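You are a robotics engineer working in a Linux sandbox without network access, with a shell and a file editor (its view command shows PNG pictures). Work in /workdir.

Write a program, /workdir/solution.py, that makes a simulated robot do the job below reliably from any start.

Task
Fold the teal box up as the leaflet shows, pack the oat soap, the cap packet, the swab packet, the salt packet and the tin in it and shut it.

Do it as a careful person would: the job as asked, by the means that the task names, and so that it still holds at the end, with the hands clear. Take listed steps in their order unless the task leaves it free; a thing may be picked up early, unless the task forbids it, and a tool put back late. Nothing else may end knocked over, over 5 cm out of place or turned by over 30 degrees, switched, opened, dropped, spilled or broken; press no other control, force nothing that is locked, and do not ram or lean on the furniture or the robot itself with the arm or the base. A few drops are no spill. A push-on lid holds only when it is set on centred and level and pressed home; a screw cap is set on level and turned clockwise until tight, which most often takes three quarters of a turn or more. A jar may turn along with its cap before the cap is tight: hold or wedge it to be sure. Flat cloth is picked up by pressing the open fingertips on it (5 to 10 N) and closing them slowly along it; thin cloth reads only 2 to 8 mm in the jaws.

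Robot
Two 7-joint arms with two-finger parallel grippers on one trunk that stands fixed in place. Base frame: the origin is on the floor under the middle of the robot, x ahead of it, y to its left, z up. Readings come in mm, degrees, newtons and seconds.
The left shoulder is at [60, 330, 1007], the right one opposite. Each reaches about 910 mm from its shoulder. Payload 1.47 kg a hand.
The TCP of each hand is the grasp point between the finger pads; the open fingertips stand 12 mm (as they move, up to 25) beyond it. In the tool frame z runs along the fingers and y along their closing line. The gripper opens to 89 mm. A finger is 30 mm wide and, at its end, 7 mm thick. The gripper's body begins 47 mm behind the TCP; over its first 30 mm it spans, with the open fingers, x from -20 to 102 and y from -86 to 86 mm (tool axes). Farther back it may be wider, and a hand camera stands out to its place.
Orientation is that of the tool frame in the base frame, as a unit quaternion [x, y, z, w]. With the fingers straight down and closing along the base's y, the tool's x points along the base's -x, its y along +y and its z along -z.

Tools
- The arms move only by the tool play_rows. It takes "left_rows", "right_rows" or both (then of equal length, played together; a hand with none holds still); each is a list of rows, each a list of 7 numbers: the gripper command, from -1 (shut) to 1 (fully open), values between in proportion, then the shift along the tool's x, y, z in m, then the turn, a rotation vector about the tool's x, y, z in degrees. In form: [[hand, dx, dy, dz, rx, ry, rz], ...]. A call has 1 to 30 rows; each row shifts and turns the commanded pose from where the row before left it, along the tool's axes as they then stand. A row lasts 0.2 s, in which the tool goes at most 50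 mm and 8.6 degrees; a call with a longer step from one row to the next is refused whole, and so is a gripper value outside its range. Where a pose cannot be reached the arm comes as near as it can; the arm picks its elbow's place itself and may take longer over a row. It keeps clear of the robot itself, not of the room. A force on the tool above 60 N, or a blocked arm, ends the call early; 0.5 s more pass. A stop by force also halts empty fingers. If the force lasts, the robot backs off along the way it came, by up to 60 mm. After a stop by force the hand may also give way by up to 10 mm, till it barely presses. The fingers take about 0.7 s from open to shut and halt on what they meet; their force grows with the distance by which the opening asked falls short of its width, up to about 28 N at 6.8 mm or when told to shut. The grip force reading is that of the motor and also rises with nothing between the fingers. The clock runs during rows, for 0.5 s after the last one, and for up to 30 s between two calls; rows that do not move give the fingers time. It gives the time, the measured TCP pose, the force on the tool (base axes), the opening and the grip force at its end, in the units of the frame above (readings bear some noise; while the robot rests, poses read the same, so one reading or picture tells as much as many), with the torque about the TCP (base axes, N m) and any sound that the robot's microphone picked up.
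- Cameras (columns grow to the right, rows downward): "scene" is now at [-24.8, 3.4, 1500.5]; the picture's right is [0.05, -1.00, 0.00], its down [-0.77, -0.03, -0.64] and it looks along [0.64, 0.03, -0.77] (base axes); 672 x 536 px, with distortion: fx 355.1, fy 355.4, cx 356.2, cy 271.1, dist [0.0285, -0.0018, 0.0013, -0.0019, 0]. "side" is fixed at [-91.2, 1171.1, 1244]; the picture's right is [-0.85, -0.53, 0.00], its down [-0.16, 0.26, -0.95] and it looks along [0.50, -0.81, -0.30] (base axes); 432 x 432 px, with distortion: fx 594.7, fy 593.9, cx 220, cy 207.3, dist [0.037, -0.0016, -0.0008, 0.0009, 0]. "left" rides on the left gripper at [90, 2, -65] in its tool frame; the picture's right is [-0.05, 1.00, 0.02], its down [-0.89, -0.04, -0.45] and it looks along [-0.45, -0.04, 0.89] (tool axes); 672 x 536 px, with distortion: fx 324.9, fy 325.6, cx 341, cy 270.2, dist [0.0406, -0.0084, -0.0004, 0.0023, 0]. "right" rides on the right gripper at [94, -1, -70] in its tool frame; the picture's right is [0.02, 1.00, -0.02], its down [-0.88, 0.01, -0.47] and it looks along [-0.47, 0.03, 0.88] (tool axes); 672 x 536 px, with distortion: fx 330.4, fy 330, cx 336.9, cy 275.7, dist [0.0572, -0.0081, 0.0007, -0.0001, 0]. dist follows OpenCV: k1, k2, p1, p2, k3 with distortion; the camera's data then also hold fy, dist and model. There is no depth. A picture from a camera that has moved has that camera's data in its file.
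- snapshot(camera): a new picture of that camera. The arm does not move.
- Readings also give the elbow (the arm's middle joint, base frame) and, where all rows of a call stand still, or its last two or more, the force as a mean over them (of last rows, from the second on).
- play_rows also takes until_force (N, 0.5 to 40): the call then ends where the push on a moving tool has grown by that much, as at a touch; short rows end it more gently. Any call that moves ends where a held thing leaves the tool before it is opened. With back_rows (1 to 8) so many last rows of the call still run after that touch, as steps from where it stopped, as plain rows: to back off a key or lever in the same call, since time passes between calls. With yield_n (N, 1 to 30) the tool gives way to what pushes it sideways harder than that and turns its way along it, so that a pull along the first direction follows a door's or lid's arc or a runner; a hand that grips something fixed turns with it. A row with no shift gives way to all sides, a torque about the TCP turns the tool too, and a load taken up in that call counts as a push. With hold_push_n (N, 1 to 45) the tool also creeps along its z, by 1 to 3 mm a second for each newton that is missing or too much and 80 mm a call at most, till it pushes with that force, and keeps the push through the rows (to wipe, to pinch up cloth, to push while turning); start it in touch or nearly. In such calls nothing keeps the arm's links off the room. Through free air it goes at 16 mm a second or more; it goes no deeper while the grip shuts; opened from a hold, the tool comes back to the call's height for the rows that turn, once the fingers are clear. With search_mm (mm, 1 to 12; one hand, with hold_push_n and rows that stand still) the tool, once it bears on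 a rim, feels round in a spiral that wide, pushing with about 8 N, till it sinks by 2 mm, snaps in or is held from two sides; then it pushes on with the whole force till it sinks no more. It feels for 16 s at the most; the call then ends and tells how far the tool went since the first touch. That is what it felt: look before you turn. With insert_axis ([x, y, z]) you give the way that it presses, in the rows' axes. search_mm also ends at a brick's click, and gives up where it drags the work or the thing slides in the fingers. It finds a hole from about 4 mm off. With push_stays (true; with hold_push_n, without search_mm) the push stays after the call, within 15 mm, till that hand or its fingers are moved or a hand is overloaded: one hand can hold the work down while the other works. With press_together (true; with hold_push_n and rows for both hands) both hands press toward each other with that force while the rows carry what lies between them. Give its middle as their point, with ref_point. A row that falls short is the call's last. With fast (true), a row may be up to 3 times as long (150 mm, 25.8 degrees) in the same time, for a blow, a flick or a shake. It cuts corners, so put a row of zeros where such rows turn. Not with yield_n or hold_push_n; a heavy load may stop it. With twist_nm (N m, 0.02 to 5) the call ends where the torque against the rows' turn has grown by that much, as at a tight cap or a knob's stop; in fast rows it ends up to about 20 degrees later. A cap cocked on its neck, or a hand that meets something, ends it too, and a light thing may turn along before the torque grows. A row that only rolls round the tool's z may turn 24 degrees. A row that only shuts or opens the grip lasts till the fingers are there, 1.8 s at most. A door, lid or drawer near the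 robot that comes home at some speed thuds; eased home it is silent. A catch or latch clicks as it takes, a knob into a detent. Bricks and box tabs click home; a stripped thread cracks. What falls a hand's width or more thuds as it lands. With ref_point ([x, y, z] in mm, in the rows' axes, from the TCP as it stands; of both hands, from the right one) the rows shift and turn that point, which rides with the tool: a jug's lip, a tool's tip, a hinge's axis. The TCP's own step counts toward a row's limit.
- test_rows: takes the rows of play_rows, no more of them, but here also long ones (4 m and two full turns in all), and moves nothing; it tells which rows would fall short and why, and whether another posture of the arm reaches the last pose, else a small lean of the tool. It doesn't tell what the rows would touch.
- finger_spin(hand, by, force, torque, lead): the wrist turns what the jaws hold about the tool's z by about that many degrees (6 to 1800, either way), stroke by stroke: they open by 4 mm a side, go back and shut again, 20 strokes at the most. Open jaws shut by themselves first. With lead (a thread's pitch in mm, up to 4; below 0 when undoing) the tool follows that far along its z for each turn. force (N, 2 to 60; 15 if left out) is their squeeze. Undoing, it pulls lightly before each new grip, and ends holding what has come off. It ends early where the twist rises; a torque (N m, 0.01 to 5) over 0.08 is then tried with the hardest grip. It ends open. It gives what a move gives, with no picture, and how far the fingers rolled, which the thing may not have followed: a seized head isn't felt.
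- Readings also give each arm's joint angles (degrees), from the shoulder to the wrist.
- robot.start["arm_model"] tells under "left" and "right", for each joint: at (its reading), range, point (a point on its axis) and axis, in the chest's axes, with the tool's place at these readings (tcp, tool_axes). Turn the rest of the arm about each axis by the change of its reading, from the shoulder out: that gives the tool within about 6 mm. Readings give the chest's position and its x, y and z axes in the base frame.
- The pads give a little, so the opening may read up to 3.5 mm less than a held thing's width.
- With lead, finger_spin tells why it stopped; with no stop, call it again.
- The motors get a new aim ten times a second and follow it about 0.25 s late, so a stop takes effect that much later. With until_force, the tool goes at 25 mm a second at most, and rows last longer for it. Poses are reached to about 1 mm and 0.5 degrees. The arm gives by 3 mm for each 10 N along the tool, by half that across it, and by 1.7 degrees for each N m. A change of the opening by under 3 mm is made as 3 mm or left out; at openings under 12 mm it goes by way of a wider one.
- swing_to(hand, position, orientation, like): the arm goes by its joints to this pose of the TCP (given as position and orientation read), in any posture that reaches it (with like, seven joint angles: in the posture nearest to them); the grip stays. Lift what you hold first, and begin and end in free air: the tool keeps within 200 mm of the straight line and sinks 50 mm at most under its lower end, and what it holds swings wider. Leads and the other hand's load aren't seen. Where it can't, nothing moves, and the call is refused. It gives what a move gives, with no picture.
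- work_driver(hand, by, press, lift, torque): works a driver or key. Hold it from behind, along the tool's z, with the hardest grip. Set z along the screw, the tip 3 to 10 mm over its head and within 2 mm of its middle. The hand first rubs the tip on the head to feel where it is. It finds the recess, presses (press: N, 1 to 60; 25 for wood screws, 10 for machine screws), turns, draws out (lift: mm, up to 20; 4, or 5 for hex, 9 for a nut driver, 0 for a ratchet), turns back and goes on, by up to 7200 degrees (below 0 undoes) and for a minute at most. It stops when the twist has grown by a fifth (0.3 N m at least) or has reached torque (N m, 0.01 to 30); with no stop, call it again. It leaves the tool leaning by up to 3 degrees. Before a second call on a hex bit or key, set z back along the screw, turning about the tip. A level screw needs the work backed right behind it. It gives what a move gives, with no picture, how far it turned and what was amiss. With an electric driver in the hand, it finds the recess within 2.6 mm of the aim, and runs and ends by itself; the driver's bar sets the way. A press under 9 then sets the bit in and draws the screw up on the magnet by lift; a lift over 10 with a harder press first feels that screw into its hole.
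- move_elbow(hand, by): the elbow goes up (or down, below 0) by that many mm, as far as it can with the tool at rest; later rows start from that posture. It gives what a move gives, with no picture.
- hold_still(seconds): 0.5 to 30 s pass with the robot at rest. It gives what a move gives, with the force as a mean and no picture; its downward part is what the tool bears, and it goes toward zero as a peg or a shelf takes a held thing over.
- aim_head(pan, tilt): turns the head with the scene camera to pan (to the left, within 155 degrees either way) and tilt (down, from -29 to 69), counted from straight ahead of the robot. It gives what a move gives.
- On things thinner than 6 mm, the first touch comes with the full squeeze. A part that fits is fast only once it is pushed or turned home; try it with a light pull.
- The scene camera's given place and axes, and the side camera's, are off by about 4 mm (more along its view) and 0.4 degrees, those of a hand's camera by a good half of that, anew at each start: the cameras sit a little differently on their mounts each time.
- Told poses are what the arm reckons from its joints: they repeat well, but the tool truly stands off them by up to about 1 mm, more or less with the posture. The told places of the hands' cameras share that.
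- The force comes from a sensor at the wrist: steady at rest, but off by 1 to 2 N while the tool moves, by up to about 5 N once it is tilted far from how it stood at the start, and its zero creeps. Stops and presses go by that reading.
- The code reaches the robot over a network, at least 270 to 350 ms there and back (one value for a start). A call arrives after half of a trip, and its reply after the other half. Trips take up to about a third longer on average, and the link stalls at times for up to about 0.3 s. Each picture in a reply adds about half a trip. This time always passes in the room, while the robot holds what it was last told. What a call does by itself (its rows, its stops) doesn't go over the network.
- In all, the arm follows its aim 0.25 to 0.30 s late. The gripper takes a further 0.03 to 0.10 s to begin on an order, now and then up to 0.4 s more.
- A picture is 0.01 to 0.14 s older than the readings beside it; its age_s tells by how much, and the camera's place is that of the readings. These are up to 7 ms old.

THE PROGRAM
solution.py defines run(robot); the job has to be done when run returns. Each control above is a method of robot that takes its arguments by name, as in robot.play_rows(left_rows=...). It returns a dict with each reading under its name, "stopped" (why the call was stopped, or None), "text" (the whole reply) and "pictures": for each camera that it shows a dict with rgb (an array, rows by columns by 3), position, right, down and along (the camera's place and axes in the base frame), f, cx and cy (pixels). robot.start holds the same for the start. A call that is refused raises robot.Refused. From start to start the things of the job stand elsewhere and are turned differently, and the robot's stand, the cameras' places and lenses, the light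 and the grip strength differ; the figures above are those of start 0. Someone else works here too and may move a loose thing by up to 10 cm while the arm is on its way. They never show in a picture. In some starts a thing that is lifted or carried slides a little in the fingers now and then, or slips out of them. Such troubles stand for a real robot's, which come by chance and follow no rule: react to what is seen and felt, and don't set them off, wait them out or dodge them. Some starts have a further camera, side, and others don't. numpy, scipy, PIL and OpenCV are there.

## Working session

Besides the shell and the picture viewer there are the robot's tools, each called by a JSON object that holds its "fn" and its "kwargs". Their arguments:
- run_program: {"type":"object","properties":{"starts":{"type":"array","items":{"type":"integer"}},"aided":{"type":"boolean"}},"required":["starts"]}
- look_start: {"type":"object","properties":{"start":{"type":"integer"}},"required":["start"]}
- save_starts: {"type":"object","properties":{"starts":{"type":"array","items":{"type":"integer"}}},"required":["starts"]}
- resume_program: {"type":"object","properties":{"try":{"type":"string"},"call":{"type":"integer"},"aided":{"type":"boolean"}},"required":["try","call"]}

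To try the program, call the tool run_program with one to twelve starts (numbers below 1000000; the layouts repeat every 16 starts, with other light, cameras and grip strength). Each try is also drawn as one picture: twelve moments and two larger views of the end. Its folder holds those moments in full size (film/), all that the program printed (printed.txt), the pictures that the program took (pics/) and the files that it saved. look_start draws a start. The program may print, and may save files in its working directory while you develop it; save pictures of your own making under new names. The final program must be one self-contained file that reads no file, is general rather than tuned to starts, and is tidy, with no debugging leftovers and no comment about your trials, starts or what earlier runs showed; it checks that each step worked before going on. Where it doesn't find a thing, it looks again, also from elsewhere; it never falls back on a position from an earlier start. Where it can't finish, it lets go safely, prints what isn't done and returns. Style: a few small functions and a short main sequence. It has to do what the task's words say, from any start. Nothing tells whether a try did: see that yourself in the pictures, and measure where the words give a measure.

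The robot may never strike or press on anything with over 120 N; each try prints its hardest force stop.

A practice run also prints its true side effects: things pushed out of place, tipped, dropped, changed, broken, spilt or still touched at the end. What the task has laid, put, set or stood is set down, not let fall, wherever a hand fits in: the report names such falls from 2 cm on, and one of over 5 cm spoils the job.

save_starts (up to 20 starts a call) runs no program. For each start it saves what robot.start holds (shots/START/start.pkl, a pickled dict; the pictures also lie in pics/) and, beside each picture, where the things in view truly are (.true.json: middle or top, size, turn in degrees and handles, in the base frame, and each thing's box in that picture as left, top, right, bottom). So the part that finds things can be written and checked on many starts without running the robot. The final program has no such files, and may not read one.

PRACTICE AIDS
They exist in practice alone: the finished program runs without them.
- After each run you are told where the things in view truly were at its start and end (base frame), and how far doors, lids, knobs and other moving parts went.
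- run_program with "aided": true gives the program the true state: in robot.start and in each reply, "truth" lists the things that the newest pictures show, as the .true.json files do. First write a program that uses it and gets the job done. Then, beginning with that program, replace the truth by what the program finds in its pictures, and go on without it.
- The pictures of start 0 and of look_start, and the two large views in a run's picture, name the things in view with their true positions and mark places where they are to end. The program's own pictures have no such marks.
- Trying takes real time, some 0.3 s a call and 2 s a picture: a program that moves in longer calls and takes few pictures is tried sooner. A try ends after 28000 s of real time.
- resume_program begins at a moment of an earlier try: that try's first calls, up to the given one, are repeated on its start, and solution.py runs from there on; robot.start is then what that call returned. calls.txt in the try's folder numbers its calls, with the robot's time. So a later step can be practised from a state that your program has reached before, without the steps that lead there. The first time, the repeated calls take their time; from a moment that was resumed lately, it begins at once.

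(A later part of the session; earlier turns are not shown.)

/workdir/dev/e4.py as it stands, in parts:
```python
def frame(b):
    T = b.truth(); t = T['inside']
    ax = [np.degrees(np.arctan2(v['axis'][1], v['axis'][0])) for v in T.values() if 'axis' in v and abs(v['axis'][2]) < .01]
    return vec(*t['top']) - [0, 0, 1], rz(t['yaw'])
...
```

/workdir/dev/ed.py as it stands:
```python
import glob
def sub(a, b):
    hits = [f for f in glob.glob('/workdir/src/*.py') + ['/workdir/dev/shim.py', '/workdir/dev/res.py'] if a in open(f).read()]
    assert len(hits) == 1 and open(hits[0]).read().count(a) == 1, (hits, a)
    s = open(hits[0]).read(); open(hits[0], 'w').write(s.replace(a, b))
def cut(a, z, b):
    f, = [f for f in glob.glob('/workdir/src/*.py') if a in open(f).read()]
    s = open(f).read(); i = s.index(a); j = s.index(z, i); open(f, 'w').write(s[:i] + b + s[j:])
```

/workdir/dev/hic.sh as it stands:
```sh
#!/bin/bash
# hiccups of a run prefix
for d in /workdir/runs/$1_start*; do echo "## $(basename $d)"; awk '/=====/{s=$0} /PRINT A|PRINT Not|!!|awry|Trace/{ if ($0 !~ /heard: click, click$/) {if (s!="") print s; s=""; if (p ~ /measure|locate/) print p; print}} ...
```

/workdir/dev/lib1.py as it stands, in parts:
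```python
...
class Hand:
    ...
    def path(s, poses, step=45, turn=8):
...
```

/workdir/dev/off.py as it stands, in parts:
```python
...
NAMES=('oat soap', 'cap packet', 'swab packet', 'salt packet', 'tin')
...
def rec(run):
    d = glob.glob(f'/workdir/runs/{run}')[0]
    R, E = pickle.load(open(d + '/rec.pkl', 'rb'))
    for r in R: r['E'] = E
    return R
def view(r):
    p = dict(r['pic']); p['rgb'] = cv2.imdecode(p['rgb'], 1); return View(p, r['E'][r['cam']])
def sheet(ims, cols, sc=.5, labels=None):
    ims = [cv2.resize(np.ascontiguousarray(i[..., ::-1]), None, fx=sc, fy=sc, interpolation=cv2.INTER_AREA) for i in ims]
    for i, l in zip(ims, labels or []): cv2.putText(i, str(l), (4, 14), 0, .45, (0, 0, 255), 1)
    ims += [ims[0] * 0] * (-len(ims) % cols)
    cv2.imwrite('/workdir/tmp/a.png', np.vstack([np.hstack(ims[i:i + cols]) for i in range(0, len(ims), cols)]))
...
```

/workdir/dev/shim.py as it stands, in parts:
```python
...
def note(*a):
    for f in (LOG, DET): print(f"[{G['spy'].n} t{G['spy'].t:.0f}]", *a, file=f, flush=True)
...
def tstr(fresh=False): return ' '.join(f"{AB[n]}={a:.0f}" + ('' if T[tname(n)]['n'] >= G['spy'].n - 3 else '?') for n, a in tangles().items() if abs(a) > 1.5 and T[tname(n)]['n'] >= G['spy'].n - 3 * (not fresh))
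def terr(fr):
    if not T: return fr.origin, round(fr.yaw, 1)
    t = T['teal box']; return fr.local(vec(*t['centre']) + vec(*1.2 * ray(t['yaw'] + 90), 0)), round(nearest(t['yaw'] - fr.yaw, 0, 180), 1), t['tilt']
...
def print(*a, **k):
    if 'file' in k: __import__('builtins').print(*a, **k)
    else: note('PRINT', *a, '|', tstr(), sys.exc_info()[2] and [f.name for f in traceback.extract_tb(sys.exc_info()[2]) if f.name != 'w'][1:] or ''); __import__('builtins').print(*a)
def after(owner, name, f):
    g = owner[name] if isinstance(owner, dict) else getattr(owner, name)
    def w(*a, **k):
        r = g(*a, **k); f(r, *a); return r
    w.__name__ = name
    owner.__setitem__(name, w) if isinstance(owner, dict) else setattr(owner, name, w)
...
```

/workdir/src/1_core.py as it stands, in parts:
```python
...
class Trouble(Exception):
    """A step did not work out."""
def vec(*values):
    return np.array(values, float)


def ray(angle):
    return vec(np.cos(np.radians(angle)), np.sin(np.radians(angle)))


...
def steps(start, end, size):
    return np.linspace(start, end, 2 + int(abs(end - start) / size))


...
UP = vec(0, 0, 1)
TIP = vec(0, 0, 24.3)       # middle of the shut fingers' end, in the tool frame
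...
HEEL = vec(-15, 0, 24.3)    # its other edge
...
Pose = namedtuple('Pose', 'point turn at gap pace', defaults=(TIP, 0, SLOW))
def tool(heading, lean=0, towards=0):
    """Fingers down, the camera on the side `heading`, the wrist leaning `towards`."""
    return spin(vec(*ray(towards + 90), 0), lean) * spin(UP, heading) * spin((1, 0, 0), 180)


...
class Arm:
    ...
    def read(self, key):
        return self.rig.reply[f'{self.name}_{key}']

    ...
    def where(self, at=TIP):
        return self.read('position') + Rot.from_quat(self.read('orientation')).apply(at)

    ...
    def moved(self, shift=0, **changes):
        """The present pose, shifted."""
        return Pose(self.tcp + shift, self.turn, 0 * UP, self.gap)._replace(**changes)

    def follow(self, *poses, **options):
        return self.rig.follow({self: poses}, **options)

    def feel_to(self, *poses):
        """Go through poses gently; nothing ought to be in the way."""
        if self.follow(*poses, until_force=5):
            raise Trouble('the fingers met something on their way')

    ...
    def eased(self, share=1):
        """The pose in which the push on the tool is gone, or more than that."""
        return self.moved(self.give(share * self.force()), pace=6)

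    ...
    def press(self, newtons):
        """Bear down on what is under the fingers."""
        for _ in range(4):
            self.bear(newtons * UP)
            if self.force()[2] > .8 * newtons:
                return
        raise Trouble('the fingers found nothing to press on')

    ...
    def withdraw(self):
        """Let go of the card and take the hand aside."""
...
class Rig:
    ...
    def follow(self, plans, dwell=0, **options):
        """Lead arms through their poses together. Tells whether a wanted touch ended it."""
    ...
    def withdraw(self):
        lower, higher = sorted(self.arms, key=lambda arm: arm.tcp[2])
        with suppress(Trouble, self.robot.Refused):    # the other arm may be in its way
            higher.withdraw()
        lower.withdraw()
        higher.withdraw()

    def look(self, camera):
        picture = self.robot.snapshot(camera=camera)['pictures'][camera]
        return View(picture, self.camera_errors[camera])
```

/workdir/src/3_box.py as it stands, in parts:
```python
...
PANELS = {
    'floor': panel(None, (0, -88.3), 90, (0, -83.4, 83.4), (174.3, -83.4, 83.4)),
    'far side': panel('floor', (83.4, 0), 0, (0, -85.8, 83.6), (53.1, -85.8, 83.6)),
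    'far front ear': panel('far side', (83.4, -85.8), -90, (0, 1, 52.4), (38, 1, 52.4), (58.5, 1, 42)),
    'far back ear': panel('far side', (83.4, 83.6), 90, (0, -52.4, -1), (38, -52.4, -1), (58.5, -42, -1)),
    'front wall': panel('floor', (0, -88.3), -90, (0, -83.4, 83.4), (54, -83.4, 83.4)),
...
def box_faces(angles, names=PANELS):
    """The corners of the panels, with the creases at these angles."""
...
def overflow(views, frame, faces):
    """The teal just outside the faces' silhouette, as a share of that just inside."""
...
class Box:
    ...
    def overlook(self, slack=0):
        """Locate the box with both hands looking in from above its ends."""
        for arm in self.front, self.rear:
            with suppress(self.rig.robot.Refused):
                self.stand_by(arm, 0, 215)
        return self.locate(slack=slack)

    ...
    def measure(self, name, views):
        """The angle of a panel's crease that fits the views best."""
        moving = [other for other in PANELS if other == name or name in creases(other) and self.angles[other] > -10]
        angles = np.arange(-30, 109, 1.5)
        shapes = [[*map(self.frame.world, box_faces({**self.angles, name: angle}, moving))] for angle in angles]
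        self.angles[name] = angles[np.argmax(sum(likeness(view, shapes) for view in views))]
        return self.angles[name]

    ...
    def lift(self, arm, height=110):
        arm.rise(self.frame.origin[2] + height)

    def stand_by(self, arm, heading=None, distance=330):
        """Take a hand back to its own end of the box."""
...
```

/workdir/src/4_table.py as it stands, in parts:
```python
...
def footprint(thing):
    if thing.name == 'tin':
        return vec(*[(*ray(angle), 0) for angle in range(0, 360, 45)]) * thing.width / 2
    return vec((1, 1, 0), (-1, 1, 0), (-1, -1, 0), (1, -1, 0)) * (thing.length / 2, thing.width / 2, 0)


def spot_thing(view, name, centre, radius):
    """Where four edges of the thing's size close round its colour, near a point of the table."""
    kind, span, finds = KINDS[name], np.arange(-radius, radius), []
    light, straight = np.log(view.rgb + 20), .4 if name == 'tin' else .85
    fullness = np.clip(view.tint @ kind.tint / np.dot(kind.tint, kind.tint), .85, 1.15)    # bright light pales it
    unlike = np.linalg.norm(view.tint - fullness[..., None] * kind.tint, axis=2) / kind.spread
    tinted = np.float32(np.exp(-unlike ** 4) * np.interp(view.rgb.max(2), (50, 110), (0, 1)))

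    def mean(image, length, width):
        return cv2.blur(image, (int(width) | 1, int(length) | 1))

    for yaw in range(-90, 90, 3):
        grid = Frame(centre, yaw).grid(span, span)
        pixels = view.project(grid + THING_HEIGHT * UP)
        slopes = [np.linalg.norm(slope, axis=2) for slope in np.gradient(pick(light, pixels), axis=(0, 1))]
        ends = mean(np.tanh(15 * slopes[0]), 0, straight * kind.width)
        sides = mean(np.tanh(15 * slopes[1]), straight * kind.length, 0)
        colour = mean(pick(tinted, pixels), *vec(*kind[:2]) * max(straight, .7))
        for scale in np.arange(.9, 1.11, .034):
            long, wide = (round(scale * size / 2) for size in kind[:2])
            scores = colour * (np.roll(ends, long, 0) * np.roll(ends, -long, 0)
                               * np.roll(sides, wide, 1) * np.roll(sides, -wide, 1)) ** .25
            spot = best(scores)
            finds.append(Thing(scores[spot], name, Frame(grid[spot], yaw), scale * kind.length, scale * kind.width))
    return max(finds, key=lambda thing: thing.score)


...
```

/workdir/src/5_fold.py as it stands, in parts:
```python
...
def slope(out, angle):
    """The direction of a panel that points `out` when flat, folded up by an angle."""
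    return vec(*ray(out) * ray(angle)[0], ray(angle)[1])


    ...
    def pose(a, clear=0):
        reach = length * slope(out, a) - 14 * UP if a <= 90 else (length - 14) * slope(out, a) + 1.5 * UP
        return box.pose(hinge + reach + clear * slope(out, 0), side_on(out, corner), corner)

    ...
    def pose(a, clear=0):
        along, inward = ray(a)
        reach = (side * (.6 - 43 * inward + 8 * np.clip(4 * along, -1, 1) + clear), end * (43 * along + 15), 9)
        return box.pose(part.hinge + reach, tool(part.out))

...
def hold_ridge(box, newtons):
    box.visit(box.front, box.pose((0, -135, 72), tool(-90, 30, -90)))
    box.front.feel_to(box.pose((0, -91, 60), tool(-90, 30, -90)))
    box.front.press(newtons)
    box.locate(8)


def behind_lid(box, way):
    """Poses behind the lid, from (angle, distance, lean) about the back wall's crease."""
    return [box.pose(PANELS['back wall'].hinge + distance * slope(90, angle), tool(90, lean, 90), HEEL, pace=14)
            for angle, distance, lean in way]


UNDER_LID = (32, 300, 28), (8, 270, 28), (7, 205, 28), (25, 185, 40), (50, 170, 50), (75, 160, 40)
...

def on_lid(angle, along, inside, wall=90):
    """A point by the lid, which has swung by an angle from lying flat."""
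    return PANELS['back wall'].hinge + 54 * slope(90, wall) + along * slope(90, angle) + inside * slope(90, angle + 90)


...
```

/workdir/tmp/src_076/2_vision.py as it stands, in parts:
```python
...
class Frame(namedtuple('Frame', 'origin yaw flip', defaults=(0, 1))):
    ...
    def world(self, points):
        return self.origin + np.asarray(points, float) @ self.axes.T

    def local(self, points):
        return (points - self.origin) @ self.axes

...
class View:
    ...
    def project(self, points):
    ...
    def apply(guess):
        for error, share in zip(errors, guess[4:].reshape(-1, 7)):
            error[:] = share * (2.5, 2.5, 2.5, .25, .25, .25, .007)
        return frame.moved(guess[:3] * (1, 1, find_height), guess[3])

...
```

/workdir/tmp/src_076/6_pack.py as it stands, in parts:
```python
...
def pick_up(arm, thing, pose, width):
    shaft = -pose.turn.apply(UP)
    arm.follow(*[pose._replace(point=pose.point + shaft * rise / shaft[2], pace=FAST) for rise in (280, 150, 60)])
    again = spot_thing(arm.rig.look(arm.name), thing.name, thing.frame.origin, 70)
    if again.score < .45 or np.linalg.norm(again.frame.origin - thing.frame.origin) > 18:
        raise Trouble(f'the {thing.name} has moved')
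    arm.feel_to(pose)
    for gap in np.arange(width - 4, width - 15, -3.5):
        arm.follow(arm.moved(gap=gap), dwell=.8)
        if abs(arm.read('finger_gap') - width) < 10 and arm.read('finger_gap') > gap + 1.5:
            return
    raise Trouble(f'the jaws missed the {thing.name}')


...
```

```bash
cd /workdir; dev/hic.sh 078 150; awk '/===== shut/{f=1} f' runs/078_start220/detail.txt | sed 's/ q\[[^]]*\]//g; s/ [fn]\(FE\|BE\|S\)=[0-9]*//g; s/ \(FW\|WT\|IW\)=[0-9]*//g; s/(array(//; s/  */ /g' | cut -c1-170 | head -24
```

```text
## 078_start212
[205] ===== fold_in near front ear
[215] measure near front ear 28.5 | fS=88 fFE=-13 fBE=-13 nS=87 nFE=93 nBE=-24
[215] PRINT the near front ear sprang back too far. | fS=88 fFE=-13 fBE=-13 nS=87 nFE=93 nBE=-24 ['fold_in', 'check']
## 078_start217
[43] ===== clear_away tin
[52] PRINT the tin has moved. |  ['clear_away', 'move_thing', 'move_thing', 'pick_up']
## 078_start220
[43] ===== clear_away tin
[52] PRINT the tin has moved. |  ['clear_away', 'move_thing', 'move_thing', 'pick_up']
[83] PRINT the tin has moved. |  ['clear_away', 'move_thing', 'move_thing', 'pick_up']
[114] PRINT the tin has moved. |  ['clear_away', 'move_thing', 'move_thing', 'pick_up']
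[145] PRINT the tin has moved. |  ['clear_away', 'move_thing', 'move_thing', 'pick_up']
[522] ===== fold_up flap
[555] measure flap -15.0 | fS=89 fBE=94 fW=94 nS=90 nBE=90 nW=95
[555] PRINT the flap sprang back too far. | fS=89 fBE=94 fW=94 nS=90 nBE=90 nW=95 ['fold_up', 'check']
[755] ===== pack salt packet
[759] grasp awry 52 15 room 30 [ 0.   0.  15.8] 74
[832] ===== shut lid
[866] locate 0.31 654 [-2.2  4. ] 1.3 err [ 1.8 -3.   0.2] -1.0 0
[866] PRINT the lid sprang open again. | fFE=90 FW=90 WT=88 IW=91 LID=64 fW=94 FL=25 nFE=90 nW=95 ['shut']
[921] locate 0.31 628 [-2.4  1.3] 0.6 err [ 1.9 -2.8  0.2] -1.2 0
[921] PRINT the lid sprang open again. | fFE=90 FW=90 WT=88 IW=91 LID=65 fW=93 FL=25 nFE=90 nW=95 ['shut']
[976] locate 0.31 679 [-2.   1.8] 0.3 err [ 1.6 -3.7  0.2] -0.9 0
[976] PRINT the lid sprang open again. | fFE=90 FW=90 WT=88 IW=91 LID=65 fW=93 FL=25 nFE=90 nW=95 ['shut']
[1030] locate 0.31 669 [-2.3  1.9] 0.1 err [ 1.9 -2.8  0.2] -0.8 0
[1030] PRINT the lid sprang open again. | fFE=90 FW=90 WT=88 IW=91 LID=65 fW=93 FL=25 nFE=90 nW=95 ['shut']
[1085] locate 0.31 630 [-2.5  1.7] 0.4 err [ 1.9 -2.6  0.2] -1.1 0
[1085] PRINT the lid sprang open again. | fFE=90 FW=90 WT=88 IW=91 LID=65 fW=93 FL=25 nFE=90 nW=95 ['shut']
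[1085] PRINT Not done: shut the lid | fFE=90 FW=90 WT=88 IW=91 LID=65 fW=93 FL=25 nFE=90 nW=95 ['persist', 'persist']
## 078_start226
[25] ===== clear_away cap packet
[34] PRINT the cap packet has moved. |  ['clear_away', 'move_thing', 'move_thing', 'pick_up']
[576] ===== pack swab packet
[580] grasp awry 35 25 room 30 [ 0.   0.  17.9] 57
## 078_start230
## 078_start233
[78] ===== clear_away oat soap
[89] PRINT the oat soap has moved. |  ['clear_away', 'move_thing', 'move_thing', 'pick_up']
[537] ===== pack cap packet
[549]   !! ['move_thing', 'carry'] stopped in row 9 (right hand): the held thing left the tool
[549]   !! ['move_thing', 'carry'] stopped in row 9 (right hand): the held thing left the tool
[552] PRINT stopped in row 9 (right hand): the held thing left the tool. | fS=89 fFE=90 fBE=94 FW=90 WT=88 IW=92 nS=90 nFE=90 nBE=91 ['pack', 'move_th
[667] ===== pack salt packet
[679]   !! ['move_thing', 'carry'] stopped in row 8 (left hand): the held thing left the tool
[679]   !! ['move_thing', 'carry'] stopped in row 8 (left hand): the held thing left the tool
[682] PRINT stopped in row 8 (left hand): the held thing left the tool. | fW=95 FL=49 nW=96 ['pack', 'move_thing', 'move_thing', 'carry', 'follow', 'f
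[832 t1629] ===== shut lid
833 t1634 stand_by/settle L [ -0.3 405.5 239.4] F[-0.9 0.8 1. ] g52 fW=94 FL=52 nW=95 [-0.2, -0.2, 0.2]), 0.7, 0)
835 t1639 hold_ridge/visit R [ 0.4 -135.5 80. ] F[ 0.1 1.2 -0.1] g0 FL=52 [-0.2, -0.2, 0.2]), 0.7, 0)
836 t1640 visit/feel_to R [ 0. -135.4 72.3] F[-0. 1.2 0.5] g0 FL=52 [-0.2, -0.2, 0.2]), 0.7, 0)
837 t1643 hold_ridge/feel_to R [ -0.1 -91.9 59.1] F[-0.2 1.1 0.4] g0 FL=52 [-0.2, -0.2, 0.2]), 0.7, 0)
838 t1644 press/bear R [ -2. -91. 55.8] F[-0.1 1.3 0.1] g0 FL=52 [-0.2, -0.2, 0.2]), 0.7, 0)
839 t1645 press/bear R [ -3.1 -91.4 52.6] F[0.4 0.1 2.9] g0 FL=52 [-0.2, -0.2, 0.2]), 0.7, 0)
840 t1646 press/bear R [ -3.4 -92.4 51.5] F[-0.4 -1.2 7.7] g0 FL=52 [-0.2, -0.2, 0.2]), 0.7, 0)
841 t1647 press/bear R [ -3.2 -93.2 50.9] F[-0.1 -0.9 9.1] g0 FL=52 [-0.2, -0.2, 0.2]), 0.7, 0)
[844 t1647] locate 0.03 647 [ 0.2 -1.2] 0.4 err [-0.4 1. 0.2] 0.4 0
845 t1656 persist/shut L [ 0.2 235.2 94.4] F[-0.8 0.6 0.6] g0 fW=94 FL=52 nW=95 [-0.4, 1. , 0.2]), 0.4, 0)
846 t1662 persist/shut L [ 0.3 4.4 106.5] F[-0.5 1. 1.3] g0 LID=58 fW=94 FL=52 nW=95 [-0.4, 1. , 0.2]), 0.4, 0)
847 t1668 shut/tuck_flap R [ 0.1 -93.9 122.6] F[-0.4 0.7 0.7] g0 BW=88 LID=61 fW=94 FL=62 nW=95 [-0.4, 1. , 0.2]), 0.4, 0)
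848 t1672 shut/tuck_flap L [ 0.4 104.3 42.9] F[-1.2 1.3 0.6] g0 BW=90 LID=60 FL=61 nW=95 [-0.4, 1. , 0.2]), 0.4, 0)
849 t1678 shut/tuck_flap R [ 1.2 -93.2 55.7] F[-1.6 0.6 7.4] g0 BW=89 FL=9 [-0.4, 1. , 0.2]), 0.4, 0)
850 t1679 press/bear R [ 1.3 -93.3 55.7] F[-1.6 0.4 7.4] g0 BW=89 FL=9 [-0.4, 1. , 0.2]), 0.4, 0)
851 t1682 shut/tuck_flap L [ 0.3 29.9 118.7] F[-1. 0.6 0.8] g0 BW=88 LID=91 fW=94 FL=9 [-0.4, 1. , 0.2]), 0.4, 0)
852 t1685 shut/feel_to L [-0.2 3.4 71.5] F[-0.9 0.7 0.9] g0 LID=91 fW=94 FL=9 nW=95 [-0.4, 1. , 0.2]), 0.4, 0)
853 t1688 persist/shut R [ -1.2 -154.1 72.6] F[-0.4 1. 0.5] g0 BW=87 LID=82 fW=94 FL=29 nW=95 [-0.4, 1. , 0.2]), 0.4, 0)
854 t1693 persist/shut L [ 0.3 -1.8 56.1] F[-1.2 0.5 4.6] g0 LID=89 fW=94 FL=17 nW=95 [-0.4, 1. , 0.2]), 0.4, 0)
855 t1696 persist/shut L [ 0.1 -0.1 83.9] F[-0.8 0.7 0.9] g0 LID=77 fW=94 FL=25 nW=95 [-0.4, 1. , 0.2]), 0.4, 0)
856 t1697 lift/rise L [ -0.9 -0.3 199.6] F[-0.9 0.7 0.7] g0 LID=64 fW=94 FL=25 nW=95 [-0.4, 1. , 0.2]), 0.4, 0)
857 t1699 lift/rise R [ -1. -153.8 130. ] F[-0.3 1. 0.1] g0 LID=64 fW=94 FL=25 nW=95 [-0.4, 1. , 0.2]), 0.4, 0)
858 t1701 overlook/stand_by R [ -0.8 -139.4 239.9] F[-0.2 0.7 0.1] g0 LID=64 fW=94 FL=25 nW=95 [-0.4, 1. , 0.2]), 0.4, 0)
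```

```bash
cd /workdir; cat > tmp/x.py <<'EOF'
exec(open('/workdir/dev/off.py').read())
import os
O=[]
for d in sorted(glob.glob('/workdir/runs/07[68]_start*')):
    run=os.path.basename(d); R=rec(run)
    for r in R:
        if r['who'][0]!='pick_up': continue
        p=vec(*r['reply'][r['cam']+'_position'][:2]); P=r['site'][4]
        name=min(NAMES,key=lambda n:np.linalg.norm(P[n][:2]-p)); v=view(r)
        t=spot_thing(v,name,P[name],70); moved=np.linalg.norm(P[name][:2]-r['truth'][name]['centre'][:2]); off=np.linalg.norm(t.frame.origin-P[name])
        if t.score<.72 or off>8 or moved>8:
            im=v.picture['rgb'].copy(); cv2.polylines(im,[np.int32(v.project(t.frame.world(footprint(t)+19*UP)))],True,(255,0,0),1)
            print(run,r['n'],name,round(t.score,2),round(off),'moved',round(moved)); 
            if moved<8: O.append(im)
sheet(O[:6],3,.6)
EOF
python3 tmp/x.py
```

```text
076_start208 609 cap packet 0.71 3 moved 0
076_start212 72 oat soap 0.67 1 moved 1
076_start212 689 oat soap 0.6 1 moved 3
076_start213 108 salt packet 0.39 78 moved 93
076_start213 549 tin 0.5 4 moved 1
076_start213 617 salt packet 0.61 0 moved 1
076_start214 51 tin 0.62 6 moved 2
076_start214 636 salt packet 0.66 1 moved 1
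076_start216 593 oat soap 0.57 2 moved 2
076_start217 105 salt packet 0.65 5 moved 3
076_start220 49 tin 0.49 10 moved 2
076_start220 575 tin 0.56 9 moved 0
076_start220 682 salt packet 0.92 16 moved 12
078_start212 72 oat soap 0.69 1 moved 3
078_start217 49 tin 0.38 60 moved 62
078_start217 140 salt packet 0.66 4 moved 3
078_start220 49 tin 0.44 9 moved 2
078_start220 80 tin 0.4 11 moved 2
078_start220 111 tin 0.4 10 moved 2
078_start220 142 tin 0.41 13 moved 2
078_start220 173 tin 0.5 8 moved 2
078_start220 694 tin 0.64 9 moved 1
078_start226 31 cap packet 0.46 68 moved 82
078_start233 86 oat soap 0.7 46 moved 69
```

View /workdir/tmp/a.png

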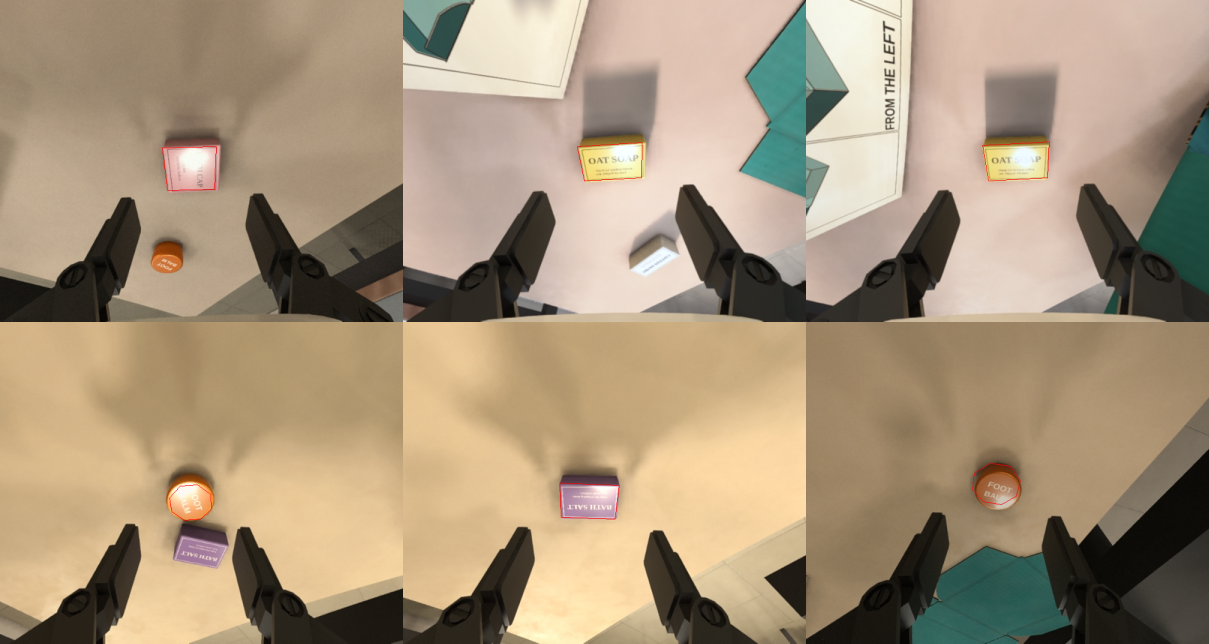

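```bash
cd /workdir && cp -r src tmp/src_078 && python3 - <<'EOF'
exec(open('/workdir/dev/ed.py').read())
cut("    fullness = np.clip(view.tint","\n    def mean","""    tinted = np.max([weight * np.exp(-(np.linalg.norm(view.tint - full * vec(*kind.tint), axis=2) / kind.spread) ** 4)
                     for full, weight in ((1.1, 1), (.85, 1), (.55, .6))], 0)    # glare pales it
    tinted = np.float32(tinted * np.interp(view.rgb.max(2), (50, 110), (0, 1)))
""")
sub("again.score < .45","again.score < .3")
s=open('/workdir/src/5_fold.py').read()
s=s[:s.index("def on_lid(")]+'''def on_lid(angle, along, inside=-1):
    """A point by the lid, which has swung by an angle from lying flat, on the upright back wall."""
    return PANELS['back wall'].hinge + 54 * UP + along * slope(90, angle) + inside * slope(90, angle + 90)


def over_lid(box, angles, along, leans):
    return [box.pose(on_lid(angle, along), tool(90, np.interp(angle, angles, leans), 90), HEEL, pace=8)
            for angle in steps(*angles, 3)]


def tuck_flap(box):
    """The rear fingers' end lies flat on the lid's root, which holds the box and sets the lid's angle.

    The front fingers push the flap's tip past the front wall, and it slides in along them.
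    """
    def rock(start, end):
        rear.follow(*[Pose(rear.tcp + rear.turn.apply(TIP), box.pose(UP, tool(90, 180 - angle, 90)).turn)
                      for angle in steps(start, end, 1)], dwell=1)

    def steer(flap, clear=0):
        tip = on_lid(158, *((166.7, 0) + 46.2 * ray(flap)))
        return box.pose(tip - (0, clear, 13), tool(-90, np.interp(flap, (70, 100), (-8, 2)), -90), HEEL)

    rear, front = box.rear, box.front
    front.follow(front.eased(1.3), box.pose((0, -170, 75), tool(-90, 30, -90)))
    rock(153, 158)
    rear.press(20)
    front.feel_to(steer(45, 30), *map(steer, steps(45, 100, 5)))
    rock(158, 172)
    front.follow(steer(100, 70))
    rock(172, 179)
    rear.follow(rear.eased(1.2), rear.moved(40 * UP))


def shut(box, name):
    """Push the lid over, tuck its flap in, and press it down."""
    arm = box.rear
    box.stand_by(arm)
    hold_ridge(box, 10)
    arm.follow(*behind_lid(box, [*UNDER_LID, (88, 160, 25), (86, 73, 27)]), *over_lid(box, (90, 153), 17, (27, 27)))
    box.angles = ajar = {**box.angles, 'back wall': 85, name: 55}
    tuck_flap(box)
    arm.follow(*over_lid(box, (160, 181.5), 102, (10, 0)), dwell=3)
    arm.follow(arm.moved(30 * UP, pace=4))
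    box.lift(arm, 200)
    box.angles = dict.fromkeys(PANELS, 90)
    views = box.overlook(np.inf)
    if overflow(views, box.frame, box_faces(box.angles)) > .1 or box.measure(name, views) < 84:
        box.angles = ajar
        raise Trouble(f'the {name} sprang open again')
'''
open('/workdir/src/5_fold.py','w').write(s)
EOF
python3 tmp/x.py | tr '\n' ';'; python3 dev/spots.py | sed -n '1,5p;16,19p'
cat > tmp/c.py <<'EOF'
after(Rig, 'follow', lambda r, *a: box.frame.local(box.rear.where())[1] < 200 and ([rig.look(c) for c in ('left', 'right', 'scene')], note('   ', tstr(True), terr(box.frame))))
shut(box, 'lid')
rig.withdraw()
EOF
python3 dev/res.py 078_start220 832 tmp/c.py
```

```text
076_start212 689 oat soap 0.66 1 moved 3;076_start213 108 salt packet 0.39 78 moved 93;076_start213 549 tin 0.63 4 moved 1;076_start213 617 salt packet 0.67 0 moved 1;076_start214 51 tin 0.71 4 moved 2;076_start214 636 salt packet 0.71 1 moved 1;076_start216 593 oat soap 0.64 2 moved 2;076_start217 105 salt packet 0.65 5 moved 3;076_start220 49 tin 0.64 7 moved 2;076_start220 575 tin 0.7 9 moved 0;076_start220 682 salt packet 0.92 16 moved 12;078_start217 49 tin 0.54 60 moved 62;078_start217 140 salt packet 0.67 4 moved 3;078_start220 49 tin 0.59 8 moved 2;078_start220 80 tin 0.53 8 moved 2;078_start220 111 tin 0.54 9 moved 2;078_start220 142 tin 0.55 9 moved 2;078_start220 173 tin 0.64 8 moved 2;078_start220 694 tin 0.74 9 moved 1;078_start226 31 cap packet 0.48 68 moved 82;078_start233 86 oat soap 0.69 46 moved 69;240 score pct [0.73, 0.78, 0.84, 0.96] err [1.1 2.7 3.6 5.8]
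('076_start214', 93, 'salt packet', False, 0.73, 0.7, -1, -1, 0.33, 'cap packet')
('076_start217', 117, 'salt packet', False, 0.75, 3.4, -1, -5, 0.48, 'tin')
('076_start213', 141, 'salt packet', False, 0.78, 1.1, 2, -2, 0.52, 'cap packet')
('076_start216', 544, 'tin', True, 0.78, 2.0, 0, -3, 0.38, 'oat soap')
('076_start216', 679, 'oat soap', True, 0.92, 1.1, -3, 2, 0.66, 'tin')
('076_start216', 700, 'swab packet', True, 0.99, 1.4, 1, 3, 0.66, 'tin')
('076_start216', 700, 'salt packet', True, 0.98, 1.6, -2, 0, 0.66, 'tin')
('076_start216', 807, 'swab packet', True, 0.97, 1.8, -1, 3, 0.66, 'tin')
1441 solution.py
```

{"fn": "resume_program", "kwargs": {"try": "078_start220", "call": 832, "aided": true}}

```text
start 220: the program ran to its end; ended at 1754 s after 88 calls; force stops 0; side effects: none; picture: runs/079_start220/film.png
truly, at the start (base frame, mm): teal box middle [436.0, -2.0, 747.0], turned 2.0 degrees; oat soap middle [665.0, -271.0, 756.0], turned 60.0 degrees; teal box inside top [436.0, -1.0, 748.0], turned 2.0 degrees; cap packet middle [547.0, 392.0, 755.0], turned 48.0 degrees; swab packet middle [532.0, -316.0, 755.0], turned 29.0 degrees; salt packet middle [751.0, -38.0, 755.0], turned 144.0 degrees; tin middle [474.0, 375.0, 755.0], turned 161.0 degrees; teal box right lid wing middle [531.0, 229.0, 747.0], turned to 0.0 degrees (shut 90.0, open 0.0); teal box right back ear middle [543.0, 114.0, 747.0], turned to 0.0 degrees (shut 90.0, open 0.0); teal box front wall middle [439.0, -116.0, 747.0], turned to -0.0 degrees (shut 90.0, open 0.0); teal box wall top middle [440.0, -146.0, 747.0], turned to -0.0 degrees (shut 90.0, open 0.0); teal box inner wall middle [440.0, -175.0, 747.0], turned to -0.0 degrees (shut 90.0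, open 0.0); teal box lid middle [430.0, 222.0, 747.0], turned to 0.0 degrees (shut 90.0, open 0.0); leaflet middle [843.0, 263.0, 878.0], turned -92.0 degrees; teal box right front ear middle [549.0, -113.0, 747.0], turned to -0.0 degrees (shut 90.0, open 0.0); teal box left front ear middle [329.0, -119.0, 747.0], turned to -0.0 degrees (shut 90.0, open 0.0)
truly, at the end (base frame, mm): teal box middle [442.0, -116.0, 747.0], turned 4.0 degrees; oat soap middle [401.0, -144.0, 758.0], turned 93.0 degrees; teal box inside top [442.0, -115.0, 748.0], turned 4.0 degrees; cap packet middle [404.0, -60.0, 757.0], turned -87.0 degrees; swab packet middle [447.0, -146.0, 757.0], turned -86.0 degrees; salt packet middle [490.0, -141.0, 757.0], turned 94.0 degrees; tin middle [478.0, -62.0, 757.0], turned -20.0 degrees
truly, parts that move: teal box right lid wing turns from 90 (shut) to 0 (open) degrees: 0 at the start, 0 to 159.5 on the way, 93.5 at the end; teal box right back ear turns from 90 (shut) to 0 (open) degrees: 0 at the start, -27.7 to 164.7 on the way, 90.6 at the end; teal box front wall turns from 90 (shut) to 0 (open) degrees: -0 at the start, -0 to 90.7 on the way, 89.5 at the end; teal box wall top turns from 90 (shut) to 0 (open) degrees: -0 at the start, -0.3 to 98.6 on the way, 87.8 at the end; teal box inner wall turns from 90 (shut) to 0 (open) degrees: -0 at the start, -0 to 102.7 on the way, 91.4 at the end; teal box lid turns from 90 (shut) to 0 (open) degrees: 0 at the start, -1.8 to 93.3 on the way, 93.3 at the end; teal box right front ear turns from 90 (shut) to 0 (open) degrees: -0 at the start, -27.7 to 162.2 on the way, 89.6 at the end; teal box left front ear turns from 90 (shut) to 0 (open) degrees: -0 at the start, -45 to 158.4 on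 the way, 89.6 at the end
```

```bash
cd /workdir; cat > dev/sh.sh <<'EOF'
#!/bin/bash
# shutting rows of a run
grep -E 'shut|tuck|rock|^\[.*\]    ' /workdir/runs/$1/detail.txt | sed 's/ q\[[^]]*\]//g; s/ [fn]\(FE\|BE\|S\|W\)=[0-9]*//g; s/ \(FW\|WT\|IW\)=[0-9]*//g; s/(array(//; s/  */ /g; s/ t[0-9]\+//' | cut -c1-150
EOF
chmod +x dev/sh.sh; dev/sh.sh 079_start220; tail -4 runs/079_start220/log.txt | cut -c1-150
```

```text
846 shut L [ 0.4 235.8 93.9] F[-0.3 1. 0.7] g0 FL=52 [-0.3, 1.1, 0.2]), 0.4, 0)
847 shut L [ 1.3 94.5 62.9] F[-1.4 5. 2.1] g0 BW=91 LID=23 [-0.3, 1.1, 0.2]), 0.4, 0)
848 shut L [ 1.9 85.8 56.9] F[0.1 3. 3.4] g0 BW=90 FL=52 [-0.3, 1.1, 0.2]), 0.4, 0)
[851] BW=90 FL=52 [-0.3, 1.1, 0.2]), 0.4, 0)
852 shut/tuck_flap R [ -0.4 -171.5 75. ] F[0.1 1.1 0.4] g0 BW=90 LID=59 FL=52 [-0.3, 1.1, 0.2]), 0.4, 0)
[855] BW=90 LID=59 FL=52 [-0.3, 1.1, 0.2]), 0.4, 0)
856 tuck_flap/rock L [ 1.3 85.8 56.7] F[-0.7 1.7 2.2] g0 BW=90 LID=62 FL=52 [-0.3, 1.1, 0.2]), 0.4, 0)
[859] BW=90 LID=62 FL=52 [-0.3, 1.1, 0.2]), 0.4, 0)
[863] BW=90 LID=68 FL=52 [-0.3, 1.1, 0.2]), 0.4, 0)
[867] BW=90 LID=68 FL=52 [-0.3, 1.1, 0.2]), 0.4, 0)
868 tuck_flap/feel_to R [ 0.4 -94.7 57.5] F[-0.1 0.1 0.1] g0 BW=90 FL=99 [-0.3, 1.1, 0.2]), 0.4, 0)
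[871] BW=90 FL=99 [-0.3, 1.1, 0.2]), 0.4, 0)
872 tuck_flap/rock L [ 1.4 89.8 53.1] F[ 0.3 5. 19.3] g0 BW=90 FL=98 [-0.3, 1.1, 0.2]), 0.4, 0)
[875] BW=90 FL=98 [-0.3, 1.1, 0.2]), 0.4, 0)
876 shut/tuck_flap R [ -0.4 -164.1 57.4] F[-0. 1.1 0.1] g0 BW=90 LID=82 FL=96 [-0.4, 0.1, 0.2]), 0.4, 0)
[879] BW=90 LID=82 FL=96 [-0.4, 0.1, 0.2]), 0.4, 0)
880 tuck_flap/rock L [ 1.1 89.2 53.4] F[-1. 3.9 19.3] g0 BW=90 LID=89 FL=91 [-0.4, 0.1, 0.2]), 0.4, 0)
[883] BW=90 LID=89 FL=91 [-0.4, 0.1, 0.2]), 0.4, 0)
884 shut/tuck_flap L [-3. 91.5 80.5] F[-0.6 0.6 0.8] g0 BW=88 LID=92 FL=88 [-0.4, 0.1, 0.2]), 0.4, 0)
[887] BW=88 LID=92 FL=88 [-0.4, 0.1, 0.2]), 0.4, 0)
888 shut L [ 1.8 -1.3 52.4] F[-0.7 0.5 1.5] g0 LID=93 FL=87 [-0.4, 0.1, 0.2]), 0.4, 0)
889 shut L [ 1.8 -1.3 52.4] F[-0.9 0.5 1.5] g0 LID=93 FL=87 [-0.4, 0.1, 0.2]), 0.4, 0)
[892] LID=93 FL=87 [-0.4, 0.1, 0.2]), 0.4, 0)
893 shut L [ 1.9 -1. 82. ] F[-0.9 0.7 1.1] g0 LID=93 FL=87 [-0.4, 0.1, 0.2]), 0.4, 0)
[896] LID=93 FL=87 [-0.4, 0.1, 0.2]), 0.4, 0)
[900] LID=93 FL=87 [-0.4, 0.1, 0.2]), 0.4, 0)
[904] LID=93 FL=87 [-0.4, 0.1, 0.2]), 0.4, 0)
[908] LID=93 FL=87 [-0.4, 0.1, 0.2]), 0.4, 0)
[915 t1742] locate 0.0 844 [0.7 1. ] -0.0 err [-1.1 -0.9  0.2] 0.4 0
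[915 t1742] locate 0.0 844 [0.7 1. ] -0.0 err [-1.1 -0.9  0.2] 0.4 0
[915 t1742] measure lid 90.0 | fFE=90 FW=90 WT=88 IW=91 LID=93 fW=94 FL=87 nFE=90 nW=95
[920 t1754] END fFE=90 FW=90 WT=88 IW=91 LID=93 fW=94 FL=87 nFE=90 nW=95
```

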